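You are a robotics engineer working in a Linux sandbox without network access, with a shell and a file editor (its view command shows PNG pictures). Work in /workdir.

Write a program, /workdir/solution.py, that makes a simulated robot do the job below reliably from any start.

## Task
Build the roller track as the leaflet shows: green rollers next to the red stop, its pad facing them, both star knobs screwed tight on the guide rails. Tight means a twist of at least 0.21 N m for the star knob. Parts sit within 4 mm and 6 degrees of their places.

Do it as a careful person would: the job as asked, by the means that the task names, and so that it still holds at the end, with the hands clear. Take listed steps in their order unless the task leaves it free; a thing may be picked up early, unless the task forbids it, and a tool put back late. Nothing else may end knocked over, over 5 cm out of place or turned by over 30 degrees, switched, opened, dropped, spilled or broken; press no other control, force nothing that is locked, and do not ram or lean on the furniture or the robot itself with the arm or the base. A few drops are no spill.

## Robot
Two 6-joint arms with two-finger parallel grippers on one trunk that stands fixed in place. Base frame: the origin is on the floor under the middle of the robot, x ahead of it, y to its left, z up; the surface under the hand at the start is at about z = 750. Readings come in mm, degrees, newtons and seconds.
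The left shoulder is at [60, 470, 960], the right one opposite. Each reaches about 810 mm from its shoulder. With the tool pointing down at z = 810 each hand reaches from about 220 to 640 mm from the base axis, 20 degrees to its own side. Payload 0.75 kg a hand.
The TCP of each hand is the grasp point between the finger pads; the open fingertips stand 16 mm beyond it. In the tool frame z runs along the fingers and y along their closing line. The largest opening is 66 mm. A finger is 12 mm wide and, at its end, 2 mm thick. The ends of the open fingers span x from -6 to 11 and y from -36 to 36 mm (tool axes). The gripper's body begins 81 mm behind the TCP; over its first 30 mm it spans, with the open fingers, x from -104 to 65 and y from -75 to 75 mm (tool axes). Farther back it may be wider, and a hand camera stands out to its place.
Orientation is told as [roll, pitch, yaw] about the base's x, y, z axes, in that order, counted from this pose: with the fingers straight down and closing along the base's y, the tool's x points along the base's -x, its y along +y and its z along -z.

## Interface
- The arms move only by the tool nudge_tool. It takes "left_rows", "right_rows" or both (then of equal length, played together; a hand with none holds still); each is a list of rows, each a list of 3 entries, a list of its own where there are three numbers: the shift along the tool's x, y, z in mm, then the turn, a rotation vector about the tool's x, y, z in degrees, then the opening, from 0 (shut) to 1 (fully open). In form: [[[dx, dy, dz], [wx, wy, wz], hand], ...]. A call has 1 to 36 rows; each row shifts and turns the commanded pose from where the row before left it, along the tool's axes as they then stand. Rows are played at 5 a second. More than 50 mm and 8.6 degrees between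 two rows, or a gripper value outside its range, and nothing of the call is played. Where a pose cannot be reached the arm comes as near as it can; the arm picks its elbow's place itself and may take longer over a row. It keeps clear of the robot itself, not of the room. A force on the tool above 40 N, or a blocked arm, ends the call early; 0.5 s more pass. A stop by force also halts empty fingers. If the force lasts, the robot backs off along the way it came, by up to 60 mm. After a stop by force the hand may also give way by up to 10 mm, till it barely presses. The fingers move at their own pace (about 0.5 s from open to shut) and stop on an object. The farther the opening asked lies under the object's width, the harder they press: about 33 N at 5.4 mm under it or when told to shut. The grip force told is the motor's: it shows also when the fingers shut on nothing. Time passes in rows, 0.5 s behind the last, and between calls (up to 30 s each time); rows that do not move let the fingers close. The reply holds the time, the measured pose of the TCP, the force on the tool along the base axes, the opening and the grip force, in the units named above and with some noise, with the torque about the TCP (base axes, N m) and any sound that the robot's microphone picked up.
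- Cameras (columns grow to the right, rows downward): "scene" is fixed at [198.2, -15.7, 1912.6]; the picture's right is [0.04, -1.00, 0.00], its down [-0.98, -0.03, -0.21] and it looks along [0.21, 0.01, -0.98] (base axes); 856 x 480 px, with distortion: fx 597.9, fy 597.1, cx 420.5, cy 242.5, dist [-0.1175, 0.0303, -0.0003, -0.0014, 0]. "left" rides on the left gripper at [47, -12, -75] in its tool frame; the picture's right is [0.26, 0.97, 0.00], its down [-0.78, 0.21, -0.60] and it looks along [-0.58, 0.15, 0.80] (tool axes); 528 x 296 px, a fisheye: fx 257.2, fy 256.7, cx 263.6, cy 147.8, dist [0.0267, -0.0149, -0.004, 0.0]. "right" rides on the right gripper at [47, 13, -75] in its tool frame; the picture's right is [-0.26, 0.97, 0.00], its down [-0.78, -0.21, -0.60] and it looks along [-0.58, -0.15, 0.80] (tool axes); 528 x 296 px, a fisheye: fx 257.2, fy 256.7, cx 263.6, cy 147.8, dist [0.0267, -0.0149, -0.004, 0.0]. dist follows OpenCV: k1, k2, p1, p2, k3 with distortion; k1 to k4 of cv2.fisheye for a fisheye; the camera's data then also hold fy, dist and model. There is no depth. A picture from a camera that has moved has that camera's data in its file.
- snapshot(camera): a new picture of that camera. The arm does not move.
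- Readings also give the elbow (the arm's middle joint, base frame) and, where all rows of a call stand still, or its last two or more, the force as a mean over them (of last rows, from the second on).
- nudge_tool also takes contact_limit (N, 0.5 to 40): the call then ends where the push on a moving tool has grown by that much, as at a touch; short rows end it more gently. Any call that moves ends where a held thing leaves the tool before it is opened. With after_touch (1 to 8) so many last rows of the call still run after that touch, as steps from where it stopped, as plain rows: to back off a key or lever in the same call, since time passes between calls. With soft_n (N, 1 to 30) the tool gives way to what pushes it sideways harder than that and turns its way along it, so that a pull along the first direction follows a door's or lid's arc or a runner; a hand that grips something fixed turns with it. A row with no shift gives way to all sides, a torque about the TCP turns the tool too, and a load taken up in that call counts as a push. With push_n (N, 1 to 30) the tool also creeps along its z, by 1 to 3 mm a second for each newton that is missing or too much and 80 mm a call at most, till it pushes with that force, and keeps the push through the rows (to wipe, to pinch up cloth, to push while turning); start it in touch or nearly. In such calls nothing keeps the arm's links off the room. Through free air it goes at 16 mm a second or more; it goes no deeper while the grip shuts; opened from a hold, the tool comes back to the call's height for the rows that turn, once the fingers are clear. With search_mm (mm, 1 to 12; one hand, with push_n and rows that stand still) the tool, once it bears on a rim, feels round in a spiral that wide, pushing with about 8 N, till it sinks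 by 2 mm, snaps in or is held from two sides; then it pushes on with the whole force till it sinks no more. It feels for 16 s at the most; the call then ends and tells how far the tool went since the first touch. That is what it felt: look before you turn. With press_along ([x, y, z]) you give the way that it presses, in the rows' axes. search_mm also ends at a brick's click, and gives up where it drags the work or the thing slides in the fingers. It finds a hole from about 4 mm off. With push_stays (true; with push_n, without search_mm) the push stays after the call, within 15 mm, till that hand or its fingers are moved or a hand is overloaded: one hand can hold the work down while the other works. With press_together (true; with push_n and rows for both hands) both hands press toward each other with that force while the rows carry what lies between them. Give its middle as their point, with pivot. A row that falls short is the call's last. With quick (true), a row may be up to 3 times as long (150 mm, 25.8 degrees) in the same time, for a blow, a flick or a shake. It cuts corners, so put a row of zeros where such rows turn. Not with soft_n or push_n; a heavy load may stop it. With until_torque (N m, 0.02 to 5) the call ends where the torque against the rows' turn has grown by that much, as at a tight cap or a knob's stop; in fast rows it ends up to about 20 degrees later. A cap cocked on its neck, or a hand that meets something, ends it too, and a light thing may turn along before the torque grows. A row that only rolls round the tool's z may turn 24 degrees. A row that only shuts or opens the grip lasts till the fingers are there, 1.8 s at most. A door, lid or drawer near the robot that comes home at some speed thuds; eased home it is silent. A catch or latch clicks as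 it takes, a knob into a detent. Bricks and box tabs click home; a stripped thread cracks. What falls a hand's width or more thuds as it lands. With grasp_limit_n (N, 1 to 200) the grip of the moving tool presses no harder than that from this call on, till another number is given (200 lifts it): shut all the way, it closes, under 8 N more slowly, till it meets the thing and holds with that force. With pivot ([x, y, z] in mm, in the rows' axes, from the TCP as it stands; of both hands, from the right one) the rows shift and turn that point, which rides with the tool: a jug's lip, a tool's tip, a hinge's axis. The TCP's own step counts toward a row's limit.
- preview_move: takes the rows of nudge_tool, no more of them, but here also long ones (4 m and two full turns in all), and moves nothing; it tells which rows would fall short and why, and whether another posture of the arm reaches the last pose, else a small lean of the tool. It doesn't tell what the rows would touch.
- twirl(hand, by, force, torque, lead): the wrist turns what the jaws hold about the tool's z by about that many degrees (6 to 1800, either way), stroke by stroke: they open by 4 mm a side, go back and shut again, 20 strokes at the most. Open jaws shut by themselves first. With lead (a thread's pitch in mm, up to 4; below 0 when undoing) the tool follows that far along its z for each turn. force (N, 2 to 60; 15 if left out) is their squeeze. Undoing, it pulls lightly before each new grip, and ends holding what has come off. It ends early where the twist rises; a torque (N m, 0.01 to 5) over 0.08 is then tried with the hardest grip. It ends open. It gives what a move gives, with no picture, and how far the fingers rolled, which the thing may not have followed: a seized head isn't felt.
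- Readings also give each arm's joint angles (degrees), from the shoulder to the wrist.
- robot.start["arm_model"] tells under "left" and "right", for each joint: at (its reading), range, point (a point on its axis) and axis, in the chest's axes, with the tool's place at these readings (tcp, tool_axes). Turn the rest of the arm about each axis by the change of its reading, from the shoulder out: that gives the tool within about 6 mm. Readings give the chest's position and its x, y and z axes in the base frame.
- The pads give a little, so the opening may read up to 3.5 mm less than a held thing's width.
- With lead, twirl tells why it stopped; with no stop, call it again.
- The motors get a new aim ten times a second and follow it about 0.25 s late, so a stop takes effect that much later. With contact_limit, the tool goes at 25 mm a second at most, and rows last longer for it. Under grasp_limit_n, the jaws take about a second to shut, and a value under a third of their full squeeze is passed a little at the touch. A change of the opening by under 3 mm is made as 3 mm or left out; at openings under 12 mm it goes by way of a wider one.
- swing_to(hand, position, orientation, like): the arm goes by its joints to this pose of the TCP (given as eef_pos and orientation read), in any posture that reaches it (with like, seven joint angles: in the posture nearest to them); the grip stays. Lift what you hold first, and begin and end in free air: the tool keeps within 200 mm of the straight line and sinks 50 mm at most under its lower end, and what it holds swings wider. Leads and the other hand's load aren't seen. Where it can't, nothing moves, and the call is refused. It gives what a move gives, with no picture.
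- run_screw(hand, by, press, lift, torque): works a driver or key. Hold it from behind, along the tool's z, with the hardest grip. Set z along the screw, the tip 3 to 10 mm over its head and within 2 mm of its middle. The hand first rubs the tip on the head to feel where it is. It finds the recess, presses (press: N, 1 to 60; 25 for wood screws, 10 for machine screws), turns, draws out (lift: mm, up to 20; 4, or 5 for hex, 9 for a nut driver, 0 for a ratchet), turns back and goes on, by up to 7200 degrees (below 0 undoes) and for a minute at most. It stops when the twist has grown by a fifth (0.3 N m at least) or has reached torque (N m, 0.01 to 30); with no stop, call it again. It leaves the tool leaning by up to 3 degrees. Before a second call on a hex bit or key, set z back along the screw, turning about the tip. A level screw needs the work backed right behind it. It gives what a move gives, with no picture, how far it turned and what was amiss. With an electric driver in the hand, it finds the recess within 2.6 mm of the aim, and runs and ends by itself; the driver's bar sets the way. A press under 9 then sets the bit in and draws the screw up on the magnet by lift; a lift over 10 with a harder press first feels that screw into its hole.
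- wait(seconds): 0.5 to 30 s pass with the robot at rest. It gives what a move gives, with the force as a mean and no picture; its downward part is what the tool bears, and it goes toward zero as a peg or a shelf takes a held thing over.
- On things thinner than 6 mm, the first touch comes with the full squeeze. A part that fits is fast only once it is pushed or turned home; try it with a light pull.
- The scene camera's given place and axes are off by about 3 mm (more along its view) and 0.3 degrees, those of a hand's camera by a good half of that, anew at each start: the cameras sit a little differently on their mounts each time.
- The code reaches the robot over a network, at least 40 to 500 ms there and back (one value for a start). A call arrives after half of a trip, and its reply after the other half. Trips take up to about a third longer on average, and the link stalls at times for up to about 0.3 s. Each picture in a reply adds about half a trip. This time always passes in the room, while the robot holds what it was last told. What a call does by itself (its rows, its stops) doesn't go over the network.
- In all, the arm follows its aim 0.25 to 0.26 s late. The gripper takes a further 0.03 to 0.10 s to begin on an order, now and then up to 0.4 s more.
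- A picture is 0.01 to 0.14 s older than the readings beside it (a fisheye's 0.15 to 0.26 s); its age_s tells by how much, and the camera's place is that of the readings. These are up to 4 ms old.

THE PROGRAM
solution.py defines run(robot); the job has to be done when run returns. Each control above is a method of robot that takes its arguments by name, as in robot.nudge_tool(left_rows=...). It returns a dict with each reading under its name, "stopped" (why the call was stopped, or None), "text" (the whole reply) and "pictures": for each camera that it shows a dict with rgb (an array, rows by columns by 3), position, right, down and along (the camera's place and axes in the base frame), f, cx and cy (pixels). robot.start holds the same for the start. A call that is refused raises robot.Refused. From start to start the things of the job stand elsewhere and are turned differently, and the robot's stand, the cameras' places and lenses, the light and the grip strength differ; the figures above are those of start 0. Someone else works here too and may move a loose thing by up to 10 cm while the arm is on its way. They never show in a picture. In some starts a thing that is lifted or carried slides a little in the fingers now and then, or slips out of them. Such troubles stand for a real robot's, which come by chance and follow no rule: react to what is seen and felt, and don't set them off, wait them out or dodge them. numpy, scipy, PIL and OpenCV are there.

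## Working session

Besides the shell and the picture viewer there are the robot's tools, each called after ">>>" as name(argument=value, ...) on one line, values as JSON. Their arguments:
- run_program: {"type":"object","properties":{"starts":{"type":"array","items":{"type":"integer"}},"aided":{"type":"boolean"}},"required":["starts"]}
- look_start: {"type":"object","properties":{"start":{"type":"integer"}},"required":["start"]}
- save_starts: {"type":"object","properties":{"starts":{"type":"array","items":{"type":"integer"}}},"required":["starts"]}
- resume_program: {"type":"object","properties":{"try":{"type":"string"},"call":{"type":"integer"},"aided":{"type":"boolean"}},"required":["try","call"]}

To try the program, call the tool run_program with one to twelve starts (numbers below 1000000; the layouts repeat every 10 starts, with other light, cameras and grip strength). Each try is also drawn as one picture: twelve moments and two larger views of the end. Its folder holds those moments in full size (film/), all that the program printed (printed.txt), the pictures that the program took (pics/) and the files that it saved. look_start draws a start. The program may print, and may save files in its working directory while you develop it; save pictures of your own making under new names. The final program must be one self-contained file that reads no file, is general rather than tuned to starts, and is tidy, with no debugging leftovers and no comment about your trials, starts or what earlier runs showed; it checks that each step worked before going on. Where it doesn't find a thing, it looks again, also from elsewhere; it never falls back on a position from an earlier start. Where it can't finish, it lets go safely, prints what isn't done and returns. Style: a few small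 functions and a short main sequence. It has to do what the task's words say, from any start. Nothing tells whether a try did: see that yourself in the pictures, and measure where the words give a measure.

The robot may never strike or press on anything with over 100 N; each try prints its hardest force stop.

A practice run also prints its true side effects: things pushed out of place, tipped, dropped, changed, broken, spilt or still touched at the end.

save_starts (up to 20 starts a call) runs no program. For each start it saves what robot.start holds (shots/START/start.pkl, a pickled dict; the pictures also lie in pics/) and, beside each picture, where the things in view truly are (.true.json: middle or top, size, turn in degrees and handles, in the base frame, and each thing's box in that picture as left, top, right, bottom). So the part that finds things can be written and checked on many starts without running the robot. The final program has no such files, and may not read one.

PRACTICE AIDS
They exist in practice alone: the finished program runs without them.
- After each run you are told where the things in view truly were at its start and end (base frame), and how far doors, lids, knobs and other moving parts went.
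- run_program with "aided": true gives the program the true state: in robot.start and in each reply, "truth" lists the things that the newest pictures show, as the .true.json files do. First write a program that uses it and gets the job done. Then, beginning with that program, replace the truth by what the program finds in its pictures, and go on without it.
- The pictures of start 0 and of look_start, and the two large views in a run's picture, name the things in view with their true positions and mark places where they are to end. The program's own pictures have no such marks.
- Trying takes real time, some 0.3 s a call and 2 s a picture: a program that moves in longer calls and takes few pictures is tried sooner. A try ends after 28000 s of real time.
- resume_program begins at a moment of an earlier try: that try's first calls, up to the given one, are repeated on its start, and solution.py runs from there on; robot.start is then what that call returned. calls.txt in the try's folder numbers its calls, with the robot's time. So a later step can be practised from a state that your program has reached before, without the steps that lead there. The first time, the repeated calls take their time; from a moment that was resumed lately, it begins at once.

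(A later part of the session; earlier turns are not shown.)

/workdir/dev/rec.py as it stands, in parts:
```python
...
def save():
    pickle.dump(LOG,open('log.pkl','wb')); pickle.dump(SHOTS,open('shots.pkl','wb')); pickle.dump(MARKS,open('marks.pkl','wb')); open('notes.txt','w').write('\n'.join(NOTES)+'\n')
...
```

```bash
cd /workdir; cat src/k_handling.py
```

```text
# ---------------------------------------------------------------- handling

# How far above its seat a part first meets the frame.
ENTRY = {"steel": 21.5, "green": 21.5, "stop": 19, "rail": 31.5, "knob": 6}
PIN_HEIGHT, THREAD = 16.0, 6.5
TIGHT = 0.36  # N m as read: well over the 0.21 asked, since the reading is rough


def approach(bench, arm, thing, grasp, unsure):
    """Brings the open fingers round a thing, looking at it on the way."""
    arm.grip = WIDE_OPEN
    arm.travel(arm.lifted(thing.T @ grasp.tool @ pose((35, 0, -90))))
    seen = bench.look(arm, thing, unsure, 18)
    arm.grip = min(grasp.width + PLAY, WIDE_OPEN)
    arm.line(thing.T @ grasp.tool @ pose(-38 * Z), 20)
    if not (bench.look(arm, thing, unsure, 10 if seen else 18) or seen):
        raise Lost(thing)
    arm.settle(thing.T @ grasp.tool @ pose(-24 * Z), within=1.2)
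    arm.settle(thing.T @ grasp.tool, within=1.2, tries=2)
    note("  at grasp", difference(arm.T, thing.T @ grasp.tool))


def close(arm, thing, width):
    arm.set_grip(0)
    note("  closed", arm.opening, width)
    if not -5 < arm.opening - width < 4:
        raise Lost(thing)


def let_go(arm, play=PLAY):
    """Opens the fingers a little and draws them back."""
    if arm.part:
        arm.part.T = arm.T @ arm.load.T
    arm.part = arm.load = None
    arm.relax()
    arm.set_grip(max(arm.grip, arm.opening + play))
    arm.line(arm.T @ pose(-45 * Z), 15)


def take(bench, part, leg):
    """Takes a part from where it lies, or from the other hand."""
    arm, part.T = leg.arm, leg.start
    if not arm.other.part:
        bench.park(arm.other)
    approach(bench, arm, part, leg.grasp, ASKEW)
    close(arm, part, leg.grasp.width)
    off = difference(inv(arm.T) @ part.T, inv(leg.grasp.tool))
    arm.part, arm.grasp = part, leg.grasp
    arm.load = Thing(part.kind, moved(inv(leg.grasp.tool), off[:3] * (1, 0, 1), off[3:] * Y))
    if arm.other.part:
        let_go(arm.other)
        arm.other.line(arm.other.T @ pose(-70 * Z), 30)
        bench.park(arm.other)
    else:
        arm.line(moved(arm.T, 25 * Z))


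def offer(arm, T):
    """Holds a part out at a pose, for the other hand."""
    tool = T @ inv(arm.load.T)
    arm.travel(arm.lifted(tool @ pose(-60 * Z)))
    arm.line(tool, 20)


def holding(arm, T, height=0):
    """The tool's pose when the held part is that high above a pose."""
    return moved(T, height * Z) @ inv(arm.load.T)


def height_above(arm, T):
    return (arm.T @ arm.load.T - T)[2, 3]


def mind_load(bench, arm, T):
    """Makes sure that the held part has not turned in the fingers too far to be put at a pose."""
    turn = abs(difference(arm.load.T, inv(arm.grasp.tool))[4])
    if turn > 6 and not np.isfinite(bench.room().effort(arm, holding(arm, T, 5)[None], arm.opening)[0]):
        raise Snag("the part has turned in the fingers")


def hover(bench, arm, seat, place):
    """Brings the held part to a place over its seat, looking at part and frame on the way."""
    arm.travel(bench.vantage(arm, holding(arm, bench.frame.T @ place, 30)))
    bench.look(arm, bench.frame, NUDGED)
    if arm.load.support < GONE:
        raise Snag("the part does not lie in the fingers as it should")
    mind_load(bench, arm, bench.frame.T @ seat)
    arm.line(arm.lifted(holding(arm, bench.frame.T @ place, 6)), 20)
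    arm.line(holding(arm, bench.frame.T @ place, 6), 20)
    bench.glance(arm, bench.frame, LEVEL, 4)
    mind_load(bench, arm, bench.frame.T @ seat)
    arm.settle(holding(arm, bench.frame.T @ place), within=0.6, tries=5)
    note("  hover", difference(arm.T, holding(arm, bench.frame.T @ place)))


def slot_in(bench, arm, seat):
    """Lowers a roller or the stop one end first, and rests that end against its wall before the other follows."""
    entry, short = ENTRY[arm.part.kind], 5 if arm.part.kind in ROLLERS else 1.3
    stages = [(-short, entry + 11, 6), (-short, entry - 1, 6), (2.5, entry - 1, 6), (2.5, entry - 7, 0), (0, 10, 0), (0, 0, 0)]
    ways = np.array([[pose((0, side * y, WALL_TOP), rot(-side * tilt * X)) @ moved(seat, (z - WALL_TOP) * Z)
                      for y, z, tilt in stages] for side in (1, -1)])
    way = ways[bench.room().effort(arm, bench.frame.T @ ways[:, 2] @ inv(arm.load.T), arm.opening).argmin()]
    hover(bench, arm, seat, way[0])
    arm.follow(arm.joints(bench.frame.T @ way[1:] @ inv(arm.load.T)), 3, force=-3 * Z)
    note("  down", difference(arm.T, holding(arm, bench.frame.T @ seat)))
    return height_above(arm, bench.frame.T @ seat) < 8


def tap_down(arm, goal, level, play):
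    """Lowers the held part past a level where a pin must enter it, tapping about in x, y and yaw until it does."""
    for tap in range(14):
        x, y, yaw = np.sqrt(tap) * rot(137.5 * tap * Z)[(0, 1, 1), 0] * play
        aim = moved(goal, (x, y, 0), yaw * Z)
        if tap:
            arm.line(holding(arm, aim, level + 4), 4)
        arm.line(holding(arm, aim, level - 5), 2, force=-2 * Z)
        note("  tap", difference(arm.T @ arm.load.T, goal))
        if height_above(arm, goal) < level - 2.7:
            return True
    return False


def thread_on(bench, arm, seat):
    """Lowers a knob over its stud, or a rail over the stud and then over the pins."""
    entry = ENTRY[arm.part.kind]
    hover(bench, arm, seat, moved(seat, (entry + 4) * Z))
    if not tap_down(arm, bench.frame.T @ seat, entry, (0.8, 0.8, 0)):
        return False
    if arm.part.kind == "rail":
        bench.glance(arm, bench.frame, NUDGED)
        if not tap_down(arm, bench.frame.T @ seat, PIN_HEIGHT, (0.2, 0.2, 0.6)):
            return False
    arm.line(holding(arm, bench.frame.T @ seat), 3, force=-4 * Z)
    note("  down", difference(arm.T, holding(arm, bench.frame.T @ seat)))
    return height_above(arm, bench.frame.T @ seat) < 3.5


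def set_down(bench, arm, T):
    arm.travel(arm.lifted(holding(arm, T, 40)))
    bench.glance(arm, bench.board, NUDGED)
    mind_load(bench, arm, T)
    arm.settle(holding(arm, T, 8), within=2)
    arm.line(holding(arm, T), 3, force=-Z)


def put(bench, arm, base, seat):
    """Puts the held part down, and makes sure that it sits where it should."""
    part = arm.part
    method = thread_on if part.kind in ("rail", "knob") else slot_in
    if base is bench.board:
        set_down(bench, arm, base.T @ seat)
    elif not any(method(bench, arm, seat) for _ in range(4)):
        raise Snag("the part does not go home")
    let_go(arm)
    arm.grip = WIDE_OPEN
    arm.line(arm.lifted(arm.T @ pose((25, 0, -20))), 20)
    part.T = base.T @ seat
    bench.glance(arm, part, ASKEW if base is bench.board else snug(part.T))
    note("  placed", difference(part.T, base.T @ seat))
    if base is bench.frame:
        bench.fitted[part] = seat
        if part.support < (SEEN if part.kind == "steel" else GOOD):
            raise Snag("the part is not plainly in its place")
    elif part.support < (SURE if part.kind == "knob" else CLEAR):
        raise Lost(part)


def carry(bench, part, legs, base):
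    """Follows a route as far as the next place where the part is put down."""
    seat = inv(base.T) @ legs[-1].end
    for leg in legs:
        note("leg", leg.arm.hand, part.kind, leg.grasp.width, leg.start[:3, 3].round(), leg.end[:3, 3].round())
        if leg.arm.part is not part:
            take(bench, part, leg)
        mark(bench)
        if leg is legs[-1]:
            return put(bench, leg.arm, base, seat)
        if leg.end[2, 3] < SAFE_HEIGHT:
            return put(bench, leg.arm, bench.board, inv(bench.board.T) @ leg.end)
        offer(leg.arm, leg.end)


def wind(arm):
    """Gives the knob in the fingers one stroke, going on in small steps if it resists; tells whether it is tight."""
    with contextlib.suppress(Snag):
        arm.roll(300, 12, until_torque=0.15)
        return False
    for step in (7, 3, 3, 3, 3, 3, 3, 3, 3):
        arm.roll(step)
        note("  twist", arm.q[5], arm.twist)
        if arm.twist > TIGHT:
            return True
    return False


def tighten(bench, knob, seat):
    """Screws a knob from the top of its stud down onto the rail; one that resists too early is turned back and tried again."""
    holds = moved(seat, 8.5 * Z) @ spins(30) @ pose(R=DOWN)
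    facing = holds[:, 1, 0] * np.sign(seat[1, 3])
    efforts = np.array([bench.room(knob).effort(arm, bench.frame.T @ holds) - facing for arm in bench.arms])
    side, hold = np.unravel_index(efforts.argmin(), efforts.shape)
    arm = bench.arms[side]
    bench.park(arm.other)
    approach(bench, arm, bench.frame, Grasp(holds[hold], 40, 0), NUDGED)
    arm.relax()
    for _ in range(12):
        arm.roll(-165 - arm.q[5])
        close(arm, knob, 31)
        note("  stroke", difference(arm.T, bench.frame.T @ holds[hold])[:3])
        if not wind(arm):
            bench.strokes[knob] += 1
            arm.set_grip(50)
        elif bench.strokes[knob] > 3:
            bench.fitted[knob] = seat
            return let_go(arm, 2 * PLAY)
    raise Lost(knob) if bench.strokes[knob] > 3 else Snag("a knob jams high on its stud")


# ---------------------------------------------------------------- sliding the board

WALL = 35.8


def screwing(bench, frame):
    """How hard it is to screw the knobs onto a frame that stands at this pose."""
    tools = frame @ [[pose((STUD_X, y, 100), DOWN) @ spin for spin in spins(90)] for y in (RAIL_Y, -RAIL_Y)]
    knobs = [part for part in bench.loose() if part.kind == "knob"]
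    return np.min([strain(arm.joints(tools)).min(1) + REGRIP * all(knob.T[1, 3] * arm.side < 0 for knob in knobs)
                   for arm in bench.arms], axis=0).sum()


def on_board(bench, part):
    """Whether a part lies on the board, well in from its edge."""
    return (abs(apply(inv(bench.board.T), part.T[:3, 3])[:2]) < (165, 435)).all()


def in_the_way(bench, station):
    """The parts that the board would run into on its way to a station, or that might fall off it."""
    corners = box((-184, 184), (-454, 454), (-20, 100))
    swept = Shape([("wood", np.vstack([apply(T, corners) for T in (bench.board.T, station)]))], step=999)
    return [part for part in bench.loose()
            if not on_board(bench, part) and swept.distance(apply(part.T, part.shape.points)).min() < 0]


def frame_holds(bench, station):
    """The effort of sliding the board to a station, and the grasps of the two hands on the frame's near wall."""
    near = -np.sign(bench.frame.T[0, 1])
    holds = [Grasp(pose((x, near * RAIL_Y, 44), rot(tilt * Y) @ DOWN) @ spin @ pose((-2.5, 0, -10)), WALL, 2 - abs(x) / 60)
             for x in (-124, -72, 84, 133) for tilt in (-30, -15, 0, 15, 30) for spin in spins(180)]
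    room = bench.room(*[part for part in bench.fitted if part.kind in ROLLERS])
    tools = bench.frame.T @ [hold.tool for hold in holds]
    left, right = (room.effort(arm, tools, WALL + PLAY) + strain(arm.joints(station @ inv(bench.board.T) @ tools))
                   + [hold.effort for hold in holds] for arm in bench.arms)
    efforts = left[:, None] + right + clashes(holds, holds)
    return efforts.min(), [holds[k] for k in np.unravel_index(efforts.argmin(), efforts.shape)]


def handy_station(bench):
    """Where to slide the board so that both studs can be reached from straight above."""
    def effort(station):
        return (screwing(bench, station @ inv(bench.board.T) @ bench.frame.T) + frame_holds(bench, station)[0] / 4
                + 4 * len(in_the_way(bench, station)) + norm(station - bench.home) / 100)

    x = max(bench.home[0, 3] - 105, 382)
    return min((pose((x, y, BOARD_TOP), bench.home[:3, :3]) for y in range(-200, 201, 20)), key=effort)


def slide_board(bench, station):
    """Takes the frame's near wall in both hands, and slides frame and board over the table."""
    effort, holds = frame_holds(bench, station)
    if not np.isfinite(effort) or norm(station - bench.board.T) < 10:
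        raise Snag("the work cannot be brought into reach")
    note("slide", bench.board.T[:2, 3], station[:2, 3], [h.tool[0, 3] for h in holds])
    cargo = {part: inv(bench.board.T) @ part.T for part in bench.loose() if on_board(bench, part)}
    under = inv(bench.frame.T) @ bench.board.T
    bench.park(bench.right)
    for arm, hold in zip(bench.arms, holds):
        approach(bench, arm, bench.frame, hold, NUDGED)
        close(arm, bench.frame, WALL)
    drag(bench, station @ inv(under))
    bench.board.T = bench.frame.T @ under
    for arm in bench.arms:
        let_go(arm)
    for arm in bench.arms:
        arm.line(arm.lifted(arm.T), 20)
        bench.glance(arm, bench.frame, NUDGED, 14)
        bench.park(arm)
    for part, T in cargo.items():
        part.T = bench.board.T @ T


def drag(bench, goal):
    """Moves the frame, held in both hands, to a pose, and takes the strain off the arms there."""
    grips, wound = [inv(bench.frame.T) @ arm.T for arm in bench.arms], np.zeros((2, 6))
    for _ in range(3):
        shares = np.linspace(0, 1, int(duration(bench.frame.T, goal, 8, 2)) + 4)[1:]
        path = np.array([moved(between(bench.frame.T, goal, share), Z) for share in shares])
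        bench.left.play(*[arm.rows(arm.joints(path @ grip)) + arm.still(2) for arm, grip in zip(bench.arms, grips)])
        for arm, total in zip(bench.arms, wound):
            total += arm.aim - arm.q - arm.lead
            arm.aim = arm.q + arm.lead
        (a, b), (c, d) = [arm.T[:3, 3] for arm in bench.arms], [grip[:3, 3] for grip in grips]
        R = rot((heading(a - b) - heading(c - d)) * Z)
        bench.frame.T = pose([*((a + b - R @ (c + d)) / 2)[:2], bench.frame.T[2, 3]], R)
        note("  slid", difference(bench.frame.T, goal), a, b)
        if norm(difference(bench.frame.T, goal)) < 5:
            break
    for arm, total in zip(bench.arms, wound):
        arm.aim = arm.aim + total
    bench.left.play(*[arm.rows([arm.q] * 2) for arm in bench.arms])
```

```bash
cd /workdir; ls dev; cat dev/go; cat dev/final; cat dev/chk.py; cat dev/S.py; cat dev/py
```

```text
S.py
arm0.py
ba0.py
base0.py
cache.py
cal.pkl
cal.py
cal2.py
cam0.py
cams3.pkl
chk.py
d1.py
dims.py
drops.py
e1.py
e2.py
e3.py
e4.py
e5.py
e6.py
ed.py
final
fing.py
fing2.py
frm.py
go
hand0.py
hv.py
jac.py
k1.py
k2.py
k3.py
lag.py
lag2.py
lerr.py
mk
mkset.py
mock.py
nt
old
p1.py
p2.py
par
prt.py
py
rec.py
refine.py
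sh.py
sv.py
t.py
t10.py
t11.py
t12.py
t13.py
t14.py
t15.py
t16.py
t17.py
t18.py
t19.py
t2.py
t20.py
t21.py
t22.py
t23.py
t24.py
t25.py
t26.py
t27.py
t28.py
t3.py
t4.py
t5.py
t6.py
t7.py
t8.py
t9.py
taps.py
two
util.py
x1.py
#!/bin/bash
# go UPTO [run call | -] [extra files]
cd /workdir/dev; up=$1; if [ -n "$2" ] && [ "$2" != - ]; then fr="('$(basename $(ls -d ../runs/$2*))',$3)"; shift 3; else fr=None; shift; shift; fi
echo "UPTO=$up; FROM=$fr" > /tmp/cfg.py; ./mk /tmp/cfg.py e6.py "$@"
#!/bin/bash
cd /workdir; cat src/[a-y]_*.py | grep -vE '^\s*(note|shot|mark)\(|^\s*before = arm.T$' | python3 -c "import sys; sys.stdout.write(sys.stdin.read().rstrip()+'\n')" > solution.py; python3 -c "import ast;ast.parse(open('/workdir/solution.py').read())"; wc solution.py
from S import *
import os
for f in sorted(glob.glob('/workdir/runs/'+sys.argv[1]+'_*')):
    d=f.split('/')[-1]
    if not os.path.exists(f+'/log.pkl'): print(d,'no log'); continue
    L=log(d); N=open(f+'/notes.txt').read().split('\n'); T=[t for n,k,r in L for t in r.get('truth',[])]
    st=[t for t in T if 'stop' in t['name']][-1]; fr=[t for t in T if 'frame' in t['name']][-1]
    dq=max(abs(inverse(np.array([60,470*s,960.]),rd(r,h))-np.delete(r[h+'_joint angles'],2)).max() for n,k,r in L if 'left_eef_pos' in r for h,s in(('left',1),('right',-1)))
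    F=max((norm(r[h+'_force']),i) for i,(n,k,r) in enumerate(L) if 'left_eef_pos' in r for h in('left','right'))
    tw=[N[j].split()[-1] for j in range(len(N)-1) if 'twist' in N[j] and 'twist' not in N[j+1]]
    print(d[9:],'stop tilt',st.get('tilt'),'yaw',(st['yaw']-fr['yaw']+180)%360-180,'F %.0f@%d'%F,'tw',*tw,[l.split('UNDONE')[1] for l in N if 'UNDONE' in l],'; '.join(l.replace('SNAG ','').replace('stopped in row','r').replace('the part ','')[:52] for l in N if 'SNAG' in l or 'Error' in l)[:420],flush=True)
# loads the source parts into this namespace
import glob,sys,pickle,json,time
for _f in sorted(glob.glob('/workdir/src/[a-z]_*.py')): exec(compile(open(_f).read(),_f,'exec'))
from util import *
np.set_printoptions(suppress=True,linewidth=200,precision=2)
def rd(r,h): return pose(r[h+'_eef_pos'], Rotation.from_euler('xyz', r[h+'_orientation'], degrees=True).as_matrix() @ DOWN)
def start(s): return pickle.load(open(f'/workdir/shots/{s}/start.pkl','rb'))
def draw(view,things,s=2.0,gamma=0.8,blockers=()):
    im=cv2.resize(view.lens['rgb'],None,fx=s,fy=s,interpolation=cv2.INTER_CUBIC); im=(255*(im/255.)**gamma).astype(np.uint8)
    cs,_=cv2.findContours(cv2.resize(view.free,None,fx=s,fy=s),cv2.RETR_LIST,cv2.CHAIN_APPROX_NONE); cv2.drawContours(im,cs,-1,(0,160,160),1)
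    for t in things:
        m=Matches(view,t,list(things)+list(blockers),2); w=m.pull(0.8)[3]
        for p,k in zip(m.pixels,w):
            cv2.circle(im,tuple((((p+.5)*s-.5)*8).astype(int)),8,(0,255,0) if k>0.4 else (255,0,0),-1,cv2.LINE_AA,3)
    return im
class Fake:
    def __init__(s,st): s.start=st
def truth(s):
    d={}
    for f in sorted(glob.glob(f'/workdir/shots/{s%10}/pics/*.true.json'))+sorted(glob.glob(f'/workdir/shots/{s%10+10}/pics/*.true.json')):
        j=json.load(open(f)); j=j if isinstance(j,list) else j.get('things',j)
        for t in j: d.setdefault((t['name'],round(t['centre'][0]/8),round(t['centre'][1]/8)),t)
    return list(d.values())
def log(d): return pickle.load(open(glob.glob(f'/workdir/runs/{d}')[0]+'/log.pkl','rb'))
NOTES=[]
def note(*a): NOTES.append(' '.join(f'{x:.2f}' if isinstance(x,(float,np.floating)) else str(x) for x in a))
KIND={'steel roller':'steel','green brake roller':'green','red end stop':'stop','yellow guide rail':'rail','star knob':'knob','blue track frame':'frame','roller track board':'board'}
def compare(b,T):
    o=[]
    for p in b.parts:
        t=min((t for t in T if KIND.get(t['name'])==p.kind),key=lambda t:norm(t['centre']-p.T[:3,3])); e=norm(t['centre']-p.T[:3,3])
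        o.append(f"{p.kind[:3]} {e:.0f}/{p.support:.2f}"+(f"/t{angle(p.T[:3,2],Z):.0f}:{t['tilt']}" if p.kind in('stop','knob') else '')+(f"/h{heading(p.T[:,0]):.0f}" if p.kind=='rail' else '')+('!!' if e>20 else ''))
    return ' '.join(o)+' MISSING '*any(b.missing(k) for k in COUNTS)+' '.join(k for k in COUNTS if b.missing(k))
def true_bench(s):
    b=_tb(s); b.home=b.board.T; b.frame.riders=b.fitted; return b
def _tb(s):
    b=Bench(Fake(start(s))); T=log(f'008_start{20+s%10}')[0][2]['truth']
    for t in T:
        k=KIND.get(t['name']); R=rot(t['yaw']*Z)
        if k=='board': b.board=Thing(k,pose(t['centre']))
        elif k=='frame': b.frame=Thing(k,pose(t['centre']-41*Z,R))
        elif k in('steel','green'): b.parts.append(Thing(k,pose(t['centre'],R@rot(90*Z))))
        elif k=='stop': P=pose(t['centre'],{2:rot(-52*Z)@rot(90*X),4:rot(8*Z)@rot(-90*X)}.get(s%10,R@rot(90*Z))); b.parts.append(Thing(k,P@pose(-4*Y)))
        elif k: b.parts.append(Thing(k,pose(t['centre'],R@rot(t['tilt']*X))))
    return b
def show(legs): return ' > '.join(f"{l.arm.hand[0]}[w{l.grasp.width:.0f} x{l.grasp.tool[0,3]:.0f} t{angle((l.start@l.grasp.tool)[:3,2],-Z):.0f}/{angle((l.end@l.grasp.tool)[:3,2],-Z):.0f}]@{l.end[0,3]:.0f},{l.end[1,3]:.0f}"+'^'*int(l.end[2,3]>900) for l in legs)
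def shot(*a): pass
def mark(*a): pass
def shots(d):
    L=log(d); out={}
    for i,h,T,M,free,things,load,op,kind in pickle.load(open(glob.glob(f'/workdir/runs/{d}')[0]+'/shots.pkl','rb')):
        v=View(L[i][2]['pictures'][h],T,M); v.free=np.unpackbits(free).reshape(v.free.shape); v.things=[Thing(*t) for t in things]; v.load=load and Thing(load[0],T@load[1]); v.opening=op; v.kind=kind; v.truth=L[i][2].get('truth'); out[i]=v
    return out
def bare(v):
    u=View(v.lens,v.T,v.mount)
    for k,s in(('finger+',1),('finger-',-1)): u.cover(SHAPES[k],v.T@pose(s*v.opening/2*Y))
    return u
def loaderr(d):
    for i,v in shots(d).items():
        if v.load and v.truth:
            F=next(t for t in v.things if t.kind=='frame'); tf=[t for t in v.truth if KIND.get(t['name'])=='frame']; tp=[t for t in v.truth if KIND.get(t['name'])==v.load.kind]
            if not tf or not tp: continue
            tp=min(tp,key=lambda t:norm(t['centre']-v.load.T[:3,3])); c=apply(v.load.T,4*Y*(v.load.kind=='stop'))
            print(i,v.load.kind,'believed-true',(c-F.T[:3,3]-41*Z)-(np.subtract(tp['centre'],tf[0]['centre'])),'true',tp['centre'],tp.get('yaw'),tp.get('tilt'))
def trace(d,a,b,name='knob',zmin=800):
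    L=log(d) if isinstance(d,str) else d
    for i in range(a,b+1):
        n,k,r=L[i]
        if 'clock' not in r: print(i,n,k); continue
        h='left' if 'left_rows' in k else 'right'; rows=k[h+'_rows']; P=np.array(r[h+'_eef_pos'])
        ts=[t for t in r.get('truth',[]) if name in t['name'] and t['centre'][2]>zmin]; t=min(ts,key=lambda t:norm(t['centre']-P)) if ts else None; f=[(*map(int,t['centre'][:2]),int(t['yaw'])) for t in r.get('truth',[]) if 'frame' in t['name']]
        print(i,h[0],len(rows),P,'F',np.round(r[h+'_force']).astype(int),'j6',r[h+'_joint angles'][6],'Tz',r[h+'_ft_torque'][2],'op',r[h+'_opening'],int(r[h+'_grip_force']),t and (*map(int,t['centre']),int(t['yaw']),t.get('tilt')),*f,*[l[:110] for l in r['text'].split('\n') if not l.startswith(('left_','right_','chest','clock','left joints','right joints'))])
def errs(d):
    "believed-true of held part relative to frame, in frame axes, at the last look before each placing"
    S=shots(d); ks=sorted(S); out=[]
    for i,j in zip(ks,ks[1:]):
        v=S[i]
        if v.load and v.truth and v.kind=='frame' and (not S[j].load or j-i>3):
            F=next(t for t in v.things if t.kind=='frame'); tf=[t for t in v.truth if KIND.get(t['name'])=='frame']; tp=[t for t in v.truth if KIND.get(t['name'])==v.load.kind]
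            if not tf or not tp: continue
            tp=min(tp,key=lambda t:norm(t['centre']-v.load.T[:3,3])); c=apply(v.load.T,4*Y*(v.load.kind=='stop'))
            e=apply(inv(F.T),c)-41*Z-rot(-tf[0]['yaw']*Z)@np.subtract(tp['centre'],tf[0]['centre']); e2=F.T[:3,:3].T@((c-F.T[:3,3]-41*Z)-np.subtract(tp['centre'],tf[0]['centre']))
            if norm(e2)<25: out.append((i,v.load.kind,e2,angle(v.T[:3,2],-Z)))
    return out
def marks(d): return pickle.load(open(glob.glob(f'/workdir/runs/{d}')[0]+'/marks.pkl','rb'))
def given(d,i,L=None,M=None):
    "the part that a hand holds at call i"
    L=L or log(d); M=M or marks(d); m=M[max(k for k in M if k<=i)]; r=[r for n,k,r in L[:i+1] if 'left_eef_pos' in r][-1]
    for h,s,a in zip(('left','right'),(1,-1),m['arms']):
        if a['held']:
            sh=np.array([60,470*s,960.]); base,tool=error_poses(a['errors']); return Thing(m['parts'][a['held'][0]][0],base@forward(sh,inverse(sh,rd(r,h))+a['errors'][:6])@tool@a['held'][2])
def crops(V,p,s=4,others=()):
    ims=[]
    for v in V:
        if len(Matches(v,p,[],0).points)>5:
            im=draw(v,[p],s,blockers=others); c=np.clip((v.project(p.T[:3,3])*s).astype(int),0,im.shape[1::-1]); im=np.pad(im,((200,200),(250,250),(0,0))); ims.append(im[c[1]:c[1]+400,c[0]:c[0]+500].copy())
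    sheet(ims[:6],3)
#!/bin/bash
cd /workdir/dev; export OMP_NUM_THREADS=1 OPENBLAS_NUM_THREADS=1; (echo "from S import *"; cat) | timeout ${1:-550} python3 -
```

View /workdir/runs/025_start209/film.png

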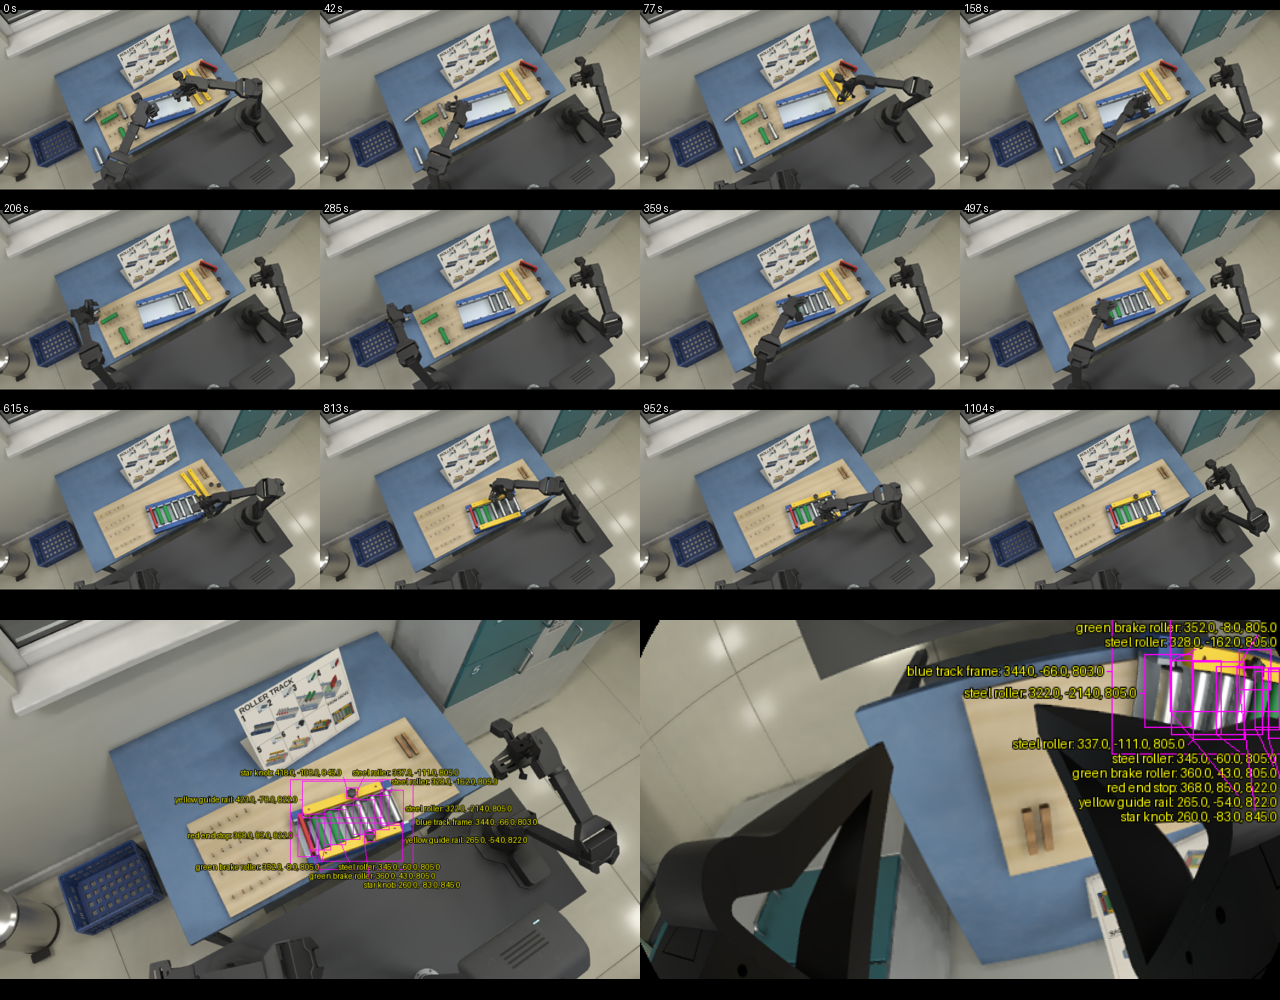

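```bash
cd /workdir; ls runs/025_start209/pics | grep scene; python3 - <<'E'
from PIL import Image
import glob
fs=sorted(glob.glob('/workdir/runs/025_start209/film/*.png'))
ims=[Image.open(fs[k]).convert('RGB') for k in (6,7,8,11)]
print(ims[0].size)
w,h=ims[0].size
s=Image.new('RGB',(2*w,2*h))
for k,im in enumerate(ims): s.paste(im,((k%2)*w,(k//2)*h))
s.save('/tmp/cmp209.png')
E
awk '{t=$2; if (NR>1 && t-p>8) print prev" -> "$0; p=t; prev=$0}' runs/025_start209/calls.txt
```

```text
000_scene.json
000_scene.png
004_scene.json
004_scene.png
116_scene.json
116_scene.png
367_scene.json
367_scene.png
(640, 400)
12 33.8 s snapshot -> 13 41.9 s nudge_tool
30 91.9 s snapshot -> 31 127.8 s nudge_tool
77 198.1 s snapshot -> 78 206.4 s nudge_tool
169 358.9 s snapshot -> 170 367.3 s nudge_tool
179 377.8 s nudge_tool -> 180 386.0 s nudge_tool
193 403.7 s snapshot -> 194 418.0 s nudge_tool
229 473.1 s nudge_tool -> 230 481.3 s nudge_tool
242 497.2 s snapshot -> 243 507.9 s nudge_tool
328 660.4 s snapshot -> 329 693.7 s nudge_tool
421 829.0 s nudge_tool -> 422 837.9 s nudge_tool
433 873.5 s nudge_tool -> 434 882.3 s nudge_tool
437 889.3 s nudge_tool -> 438 897.7 s nudge_tool
441 904.2 s nudge_tool -> 442 912.6 s nudge_tool
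495 1026.0 s nudge_tool -> 496 1035.2 s nudge_tool
499 1041.6 s nudge_tool -> 500 1050.0 s nudge_tool
503 1057.3 s nudge_tool -> 504 1066.9 s nudge_tool
507 1074.3 s nudge_tool -> 508 1082.4 s nudge_tool
```

View /tmp/cmp209.png

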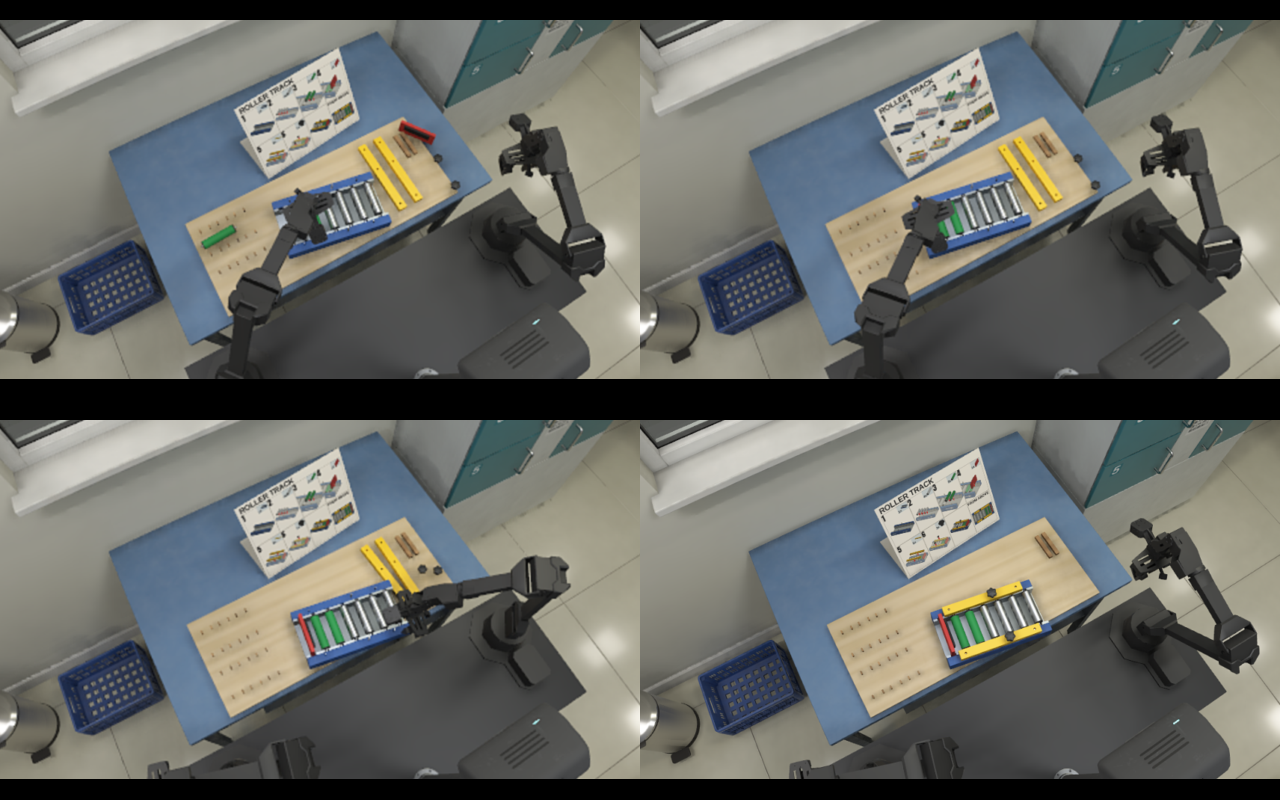

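```bash
cd /workdir/dev; cat two; cat e6.py; ls ../runs | sed 's/_start.*//' | uniq -c | tail -14; ls ../runs/*/log.pkl | wc -l; df -h /workdir | tail -1; nproc; grep -h -A4 "slide " ../runs/024_start129/notes.txt | cut -c1-200
```

```text
#!/bin/bash
cd /workdir/dev; export OMP_NUM_THREADS=1 OPENBLAS_NUM_THREADS=1; (K=0 timeout 560 python3 - < $1 & K=1 timeout 560 python3 - < $1; wait)


def run(robot):
    b=restore(robot,*FROM) if FROM else Bench(robot)
    if not FROM: surveyed(b); NOTES[:]=[n for n in NOTES if 'survey' in n]; note([k for k in COUNTS if b.missing(k)])
    work_off(b,lambda b:undone(b)[:max(0,len(undone(b))-(11-UPTO))],advance)
    note('UNDONE',[k for k,_ in undone(b)])
    if UPTO>=11: work_off(b,untidy,tidy_up)
    for arm in b.arms: b.park(arm)
    note('END',[r for n,k,r in LOG if 'clock' in r][-1]['clock']); mark(b)
      1 012
      1 013
      3 014
      1 015
      1 016
     10 017
     10 018
     12 019
     12 020
     12 021
      1 022
      1 023
     12 024
     10 025
97
/dev/vda        252G   12G   71G  14% /
2
302 slide [448.1 -22.4] [382. -60.] [np.float64(127.99699498325212), np.float64(-124.17337588530253)]
305   look frame [ 0.6 1.1 0.1 -0. 0. -0.2] 0.81 919 arm [-0.1 -0.1 -0.1]
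307   look frame [-0.2 -0.3 -0. 0. -0.1 0.2] 0.80 1016 arm [ 0.1 -0. 0.3]
310   at grasp [ 2.8 2. -0.6 0.3 -0.4 0.5]
311   closed 35.80 35.80
--
543 slide [392.1 -58. ] [435.9 -22.1] [np.float64(127.99699498325212), np.float64(-124.17337588530253)]
546   look frame [-0.2 0.9 0.1 -0.1 0.1 0. ] 0.73 979 arm [-0.1 -0. -0.5]
548   look frame [-0.6 -0.3 -0. -0. 0.1 -0.1] 0.79 988 arm [ 0. 0. -0.3]
550   at grasp [-0.4 0.6 1. -0.1 0.1 0.2]
551   closed 36.00 35.80
```

```bash
cd /workdir; cat src/f_arm.py src/g_room.py
```

```text
# ---------------------------------------------------------------- arms

WIDE_OPEN = 66.0
SAFE_HEIGHT, SHOULDER_ROOM = 875.0, 88.0
FOLDED, FOLDED_WITH_LOAD = np.array([(0, -45, 125, 0, 100, 0), (0, -15, 105, 0, 90, 0)], float)
# How far an arm may be off: joint zeros, then shift and turn of its base, of its tool, and of the tool at one spot.
ARM_DOUBT = block_diag(np.diag([1.2, 1.2, 1.2, 2.5, 2.5, 2.5]) ** 2, doubt(7, 0.4), doubt(1, 0.3), doubt(0.6, 0.15))
SOFTNESS = np.array([0.3, 0.35, 0.28, 1.5, 0.55, 2.0])  # degrees per N m


class Snag(Exception):
    """A step did not go as it should."""


def lag(q, way):
    """How far the command must lead joints that last moved that way (-1 to 1), for their friction and sag."""
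    stretch = UPPER_ARM * np.sin(np.radians(q[1] + UPPER_BEND)) + FOREARM * np.sin(np.radians(q[1] + q[2])) - 250
    return way * np.array([0.1, 0.52 + 0.001 * stretch, 0.38, 0.17, 0.16, 0.15]) - [0, 0.0025 * stretch, 0, 0, 0, 0]


def duration(A, B, shift, turn):
    """How many rows of that shift and turn lie between two poses."""
    way = difference(B, A)
    return max(norm(way[:3]) / shift, norm(way[3:]) / turn, 1e-6)


def error_poses(errors):
    base, tool, spot = (pose(e[:3], rot(e[3:])) for e in errors[6:].reshape(3, 6))
    return base, tool @ spot


class Arm:
    """One arm. Its poses are true ones: what its camera sees teaches it how far its readings are off."""

    def __init__(self, robot, hand):
        self.robot, self.hand, self.other = robot, hand, None
        self.side = 1 if hand == "left" else -1
        self.shoulder = np.array([60, 470 * self.side, 960.0])
        self.errors, self.doubt = np.zeros(len(ARM_DOUBT)), ARM_DOUBT.copy()
        self.grip = WIDE_OPEN
        self.part = self.grasp = self.load = None  # what the hand holds, how, and its pose on the tool
        self.note(robot.start)
        self.aim = self.q
        self.mount = self.camera_mount(robot.start["pictures"][hand])

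    def note(self, reply):
        R = Rotation.from_euler("xyz", reply[self.hand + "_orientation"], degrees=True).as_matrix() @ DOWN
        self.q = inverse(self.shoulder, pose(reply[self.hand + "_eef_pos"], R))
        self.opening = reply[self.hand + "_opening"]
        self.twist = -R[:, 2] @ reply[self.hand + "_ft_torque"]

    def fingers(self, T=np.eye(4)):
        return [Thing(kind, T @ pose(s * self.opening / 2 * Y)) for kind, s in (("finger+", 1), ("finger-", -1))]

    def camera_mount(self, picture):
        """The camera's pose on the tool, from where it sees the fingers."""
        told = inv(forward(self.shoulder, self.q)) @ camera_pose(picture)
        view = View(picture, told, unsure=doubt(2, 0.05))
        fit([view], self.fingers(), 24)
        return view.T

    def tool_at(self, q, errors):
        base, tool = error_poses(errors)
        return base @ forward(self.shoulder, q + errors[:6]) @ tool

    @property
    def T(self):
        return self.tool_at(self.q, self.errors)

    def joints(self, T):
        base, tool = error_poses(self.errors)
        return inverse(self.shoulder, inv(base) @ T @ inv(tool)) - self.errors[:6]

    def slopes(self, q):
        """How the tool's pose changes with each of the arm's errors."""
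        T = self.tool_at(q, self.errors)
        return np.transpose([difference(self.tool_at(q, self.errors + d), T) * 100 for d in np.eye(len(self.errors)) / 100])

    def forget_spot(self):
        self.errors[-6:] = self.doubt[-6:] = self.doubt[:, -6:] = 0
        self.doubt[-6:, -6:] = ARM_DOUBT[-6:, -6:]

    def learn(self, view, things, reach=10.0, blockers=()):
        """Fits a view from this hand and the things in it, and takes over the tool pose that comes out."""
        J = self.slopes(view.q)
        view.T, view.doubt = self.tool_at(view.q, self.errors), J @ self.doubt @ J.T
        expected = view.doubt
        fit([view], things, np.clip(2 * np.sqrt(np.diag(expected) @ [1, 1, 1, 20, 20, 20]), reach, 40), blockers)
        gain = self.doubt @ J.T @ np.linalg.inv(expected)
        self.doubt = self.doubt - gain @ (expected - view.doubt) @ gain.T
        self.doubt[-6:, -6:] += ARM_DOUBT[-6:, -6:] / 4
        for _ in range(2):
            self.errors = self.errors + gain @ difference(view.T, self.tool_at(view.q, self.errors))

    def outline(self, q):
        """The things that this arm is made of, for telling what it hides."""
        points, T = joint_frames(self.shoulder, q + self.errors[:6])[0], self.tool_at(q, self.errors)
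        links = [pose(a, rot(heading(b - a) * Z) @ rot(angle(b - a, Z) * Y)) for a, b in (points[1:3], points[2:4])]
        return self.fingers(T) + [Thing("hand", T)] + [Thing("link", link) for link in links]

    def rows(self, joints, force=(0, 0, 0)):
        """Rows that lead through these joint readings, ending with a force on whatever stops the tool there."""
        way = np.clip((self.aim - self.q - lag(self.q, 0)) / (lag(self.q, 1) - lag(self.q, 0)), -1, 1)
        aims = []
        for before, q in zip([self.q, *joints], joints):
            way = np.clip(way + (q - before) / 0.05, -1, 1)
            self.lead = lag(q, way)
            aims.append(q + self.lead)
        points, axes, T = joint_frames(self.shoulder, joints[-1])
        give = SOFTNESS * np.sum(axes * np.cross(T[:3, 3] - points, force), 1) / 1000
        return self.aim_at(aims + [aims[-1] + give * share for share in (0.5, 1) if give.any()])

    def aim_at(self, aims):
        """Rows that take the command through these joint angles."""
        poses, self.aim = [forward(self.shoulder, self.aim)], aims[-1]
        for T in (forward(self.shoulder, q) for q in aims):
            count = int(duration(poses[-1], T, 49, 8.4)) + 1
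            poses += [between(poses[-1], T, (k + 1) / count) for k in range(count)]
        steps = [inv(A) @ B for A, B in zip(poses, poses[1:])]
        return [[S[:3, 3].tolist(), rotvec(S[:3, :3]).tolist(), self.grip / WIDE_OPEN] for S in steps] + self.still()

    def still(self, count=1):
        return [[[0, 0, 0], [0, 0, 0], self.grip / WIDE_OPEN]] * count

    def call(self, control, **arguments):
        reply = getattr(self.robot, control)(**arguments)
        self.note(reply)
        self.other.note(reply)
        return reply

    def play(self, rows, other_rows=(), **options):
        count = max(len(rows), len(other_rows))
        both = {arm.hand + "_rows": r + arm.still(count - len(r)) for arm, r in ((self, rows), (self.other, other_rows)) if r}
        for first in range(0, count, 36):
            reply = self.call("nudge_tool", **{hand: r[first:first + 36] for hand, r in both.items()}, **options)
            trouble = reply["stopped"] or next((key for key in reply if "out of reach" in key), None)
            if trouble:
                for arm in [self, self.other][:len(both)]:
                    arm.aim = arm.q
                raise Snag(trouble)
        return reply

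    def follow(self, joints, pace, force=None):
        """Goes through the joint readings at pace mm a row; with a force it expects to end in touch."""
        joints = np.array([self.q, *joints])
        poses = [forward(self.shoulder, q) for q in joints]
        time = np.cumsum([0] + [duration(A, B, pace, 7) for A, B in zip(poses, poses[1:])])
        ticks = np.linspace(0, time[-1], int(time[-1]) + 2)[1:]
        joints = np.transpose([np.interp(ticks, time, column) for column in joints.T])
        self.play(self.rows(joints, np.zeros(3) if force is None else force))
        if force is None:
            self.aim = self.q + self.lead

    def line(self, T, pace=10, force=None):
        here = self.T
        self.follow([self.joints(between(here, T, share)) for share in np.linspace(0.2, 1, 5)], pace, force)

    def settle(self, T, within=0.8, tries=4):
        """Goes straight to a pose and corrects what the soft joints leave over."""
        for _ in range(tries):
            self.line(T)
            if norm(difference(T, self.T) * [1, 1, 0.5, 0.3, 0.3, 1]) < within:
                break

    def lifted(self, T):
        """A pose raised until hand and load clear all on the table, then kept off the shoulder and within reach."""
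        points = [BODY_POINTS, finger_points(WIDE_OPEN)]
        points = np.vstack(points + ([apply(self.load.T, self.load.shape.points[::5])] if self.load else []))
        T = moved(T, max(0, SAFE_HEIGHT - apply(T, points)[:, 2].min()) * Z)
        outward = 2 * unit((apply(T, -HAND_LENGTH * Z) - self.shoulder) * [1, 1, 0])
        while norm(np.maximum(apply(T, points) - self.shoulder, (-np.inf, -np.inf, 0)), axis=1).min() < SHOULDER_ROOM:
            T = moved(T, outward)
        for _ in range(150):
            if self.joints(T)[2] >= STRAIGHT_ELBOW:
                break
            T = moved(T, -outward)
        return T

    def travel(self, T):
        """Goes up, across and down to a pose; the wrist crosses in a straight line."""
        ends = [self.lifted(self.T), self.lifted(T)]
        qa, qb = (self.joints(E) for E in ends)
        wa, wb = (apply(forward(self.shoulder, q), -HAND_LENGTH * Z) for q in (qa, qb))
        poses = [between(self.T, ends[0], share) for share in (0.25, 0.5, 0.75)]
        for share in np.linspace(0, 1, 25):
            q = qa + share * (qb - qa)
            upper = inverse(self.shoulder, pose(wa + share * (wb - wa) + HAND_LENGTH * Z))[:3]
            q[4] = np.clip(q[4] + q[1:3].sum() - upper[1:].sum(), min(qa[4], qb[4]), BENT_WRIST)
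            poses.append(self.lifted(self.tool_at(np.r_[upper, q[3:]], self.errors)))
        poses += [between(ends[1], T, share) for share in (0.25, 0.5, 0.75, 1)]
        self.follow(self.joints(np.array(poses)), 36)
        self.forget_spot()

    def relax(self):
        """Stops pressing on what the hand touches."""
        self.play(self.aim_at([self.q + lag(self.q, 0)]))

    def roll(self, by, pace=20, **options):
        """Turns the hand about its own axis, at pace degrees a row."""
        count = int(abs(by) / pace) + 1
        self.aim = self.aim + (0, 0, 0, 0, 0, by)
        self.play([[[0, 0, 0], [0, 0, float(by) / count], self.grip / WIDE_OPEN]] * count + self.still(3), **options)

        self.grip = float(min(opening, WIDE_OPEN))
        with contextlib.suppress(Snag):
            self.play(self.still())


# ---------------------------------------------------------------- free room

CELL, MAP_CORNER, MAP_SIZE = 2.0, np.array([60.0, -800.0]), (420, 800)
MAP_POINTS = np.stack(np.indices(MAP_SIZE), -1) * CELL + MAP_CORNER
FINGER_POINTS = np.vstack([box(xs, ys, [z]) for xs, ys, z in (
    ((-6, 2, 10), (0, 3), 16), ((-6, 2, 11), (0, 7), 6), ((-10, 2, 13), (2, 12), -8),
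    ((-16, 0, 16), (4, 20), -25), ((-27, 0, 28), (7, 27), -50))])
BODY_POINTS = np.vstack([box(*(np.linspace(a, b, (b - a) // step + 2) for (a, b), step in zip(sides, (28, 28, 70))))
                         for sides in HAND_BODY])


def finger_points(opening):
    return np.concatenate([(FINGER_POINTS + opening / 2 * Y) * [1, side, 1] for side in (1, -1)], axis=-2)


def cells(points):
    return tuple(np.clip(np.round((points[..., k] - MAP_CORNER[k]) / CELL), 0, MAP_SIZE[k] - 1).astype(int) for k in (0, 1))


def height_map(things):
    """The top of these things over each cell of the table."""
    heights = np.full(MAP_SIZE, TABLE, np.float32)
    for thing in things:
        for (_, corners), planes in zip(thing.shape.solids, thing.shape.planes):
            patch = tuple(slice(k.min(), k.max() + 1) for k in cells(apply(thing.T, corners)))
            planes = planes @ inv(thing.T)
            upward = planes[:, 2] > 0
            z = -(MAP_POINTS[patch] @ planes[:, :2].T + planes[:, 3]) / (planes[:, 2] + np.where(upward, 1e-6, -1e-6))
            top = z[..., upward].min(-1)
            heights[patch] = np.maximum(heights[patch], top * (top > z[..., ~upward].max(-1)))
    return heights


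def grown(image, by):
    return cv2.dilate(image, cv2.getStructuringElement(cv2.MORPH_ELLIPSE, (2 * round(by / CELL) + 1,) * 2))


def strain(q):
    """How awkward postures are; infinite beyond what the arm does well."""
    room = np.minimum(q - [-100, -90, STRAIGHT_ELBOW + 5, -110, 14, -168], [100, 64, 168, 110, 121, 168] - q)
    return np.where(room.min(-1) > 0, np.exp(-abs(room) / 10) @ [1, 1, 3, 1, 1, 1], np.inf)


class Room:
    """Where a hand fits in among some things."""

    def __init__(self, things):
        self.heights = height_map(things)
        self.near, self.about, self.far = (grown(self.heights, by) for by in (2, 6, 16))

    def effort(self, arm, tools, openings=WIDE_OPEN):
        """How hard each tool pose is to take; infinite if it is out of reach or the hand would touch something."""
        efforts = strain(arm.joints(tools))
        able = np.isfinite(efforts)
        tools, fingers = tools[able], finger_points(np.broadcast_to(openings, able.shape)[able, None, None])

        def above(points, heights):
            points = points @ tools[:, :3, :3].transpose(0, 2, 1) + tools[:, None, :3, 3]
            return np.min(points[..., 2] - heights[cells(points)], axis=1)

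        tips, around, body = above(fingers, self.near), above(fingers, self.about), above(BODY_POINTS, self.far)
        cramp = np.exp(-abs(tips) / 1.5) * 2 + 0.7 * (around < 0) + 2 * np.exp(-abs(body) / 8)
        efforts[able] += np.where((tips > 0.8) & (body > 4), cramp, np.inf)
        return efforts
```

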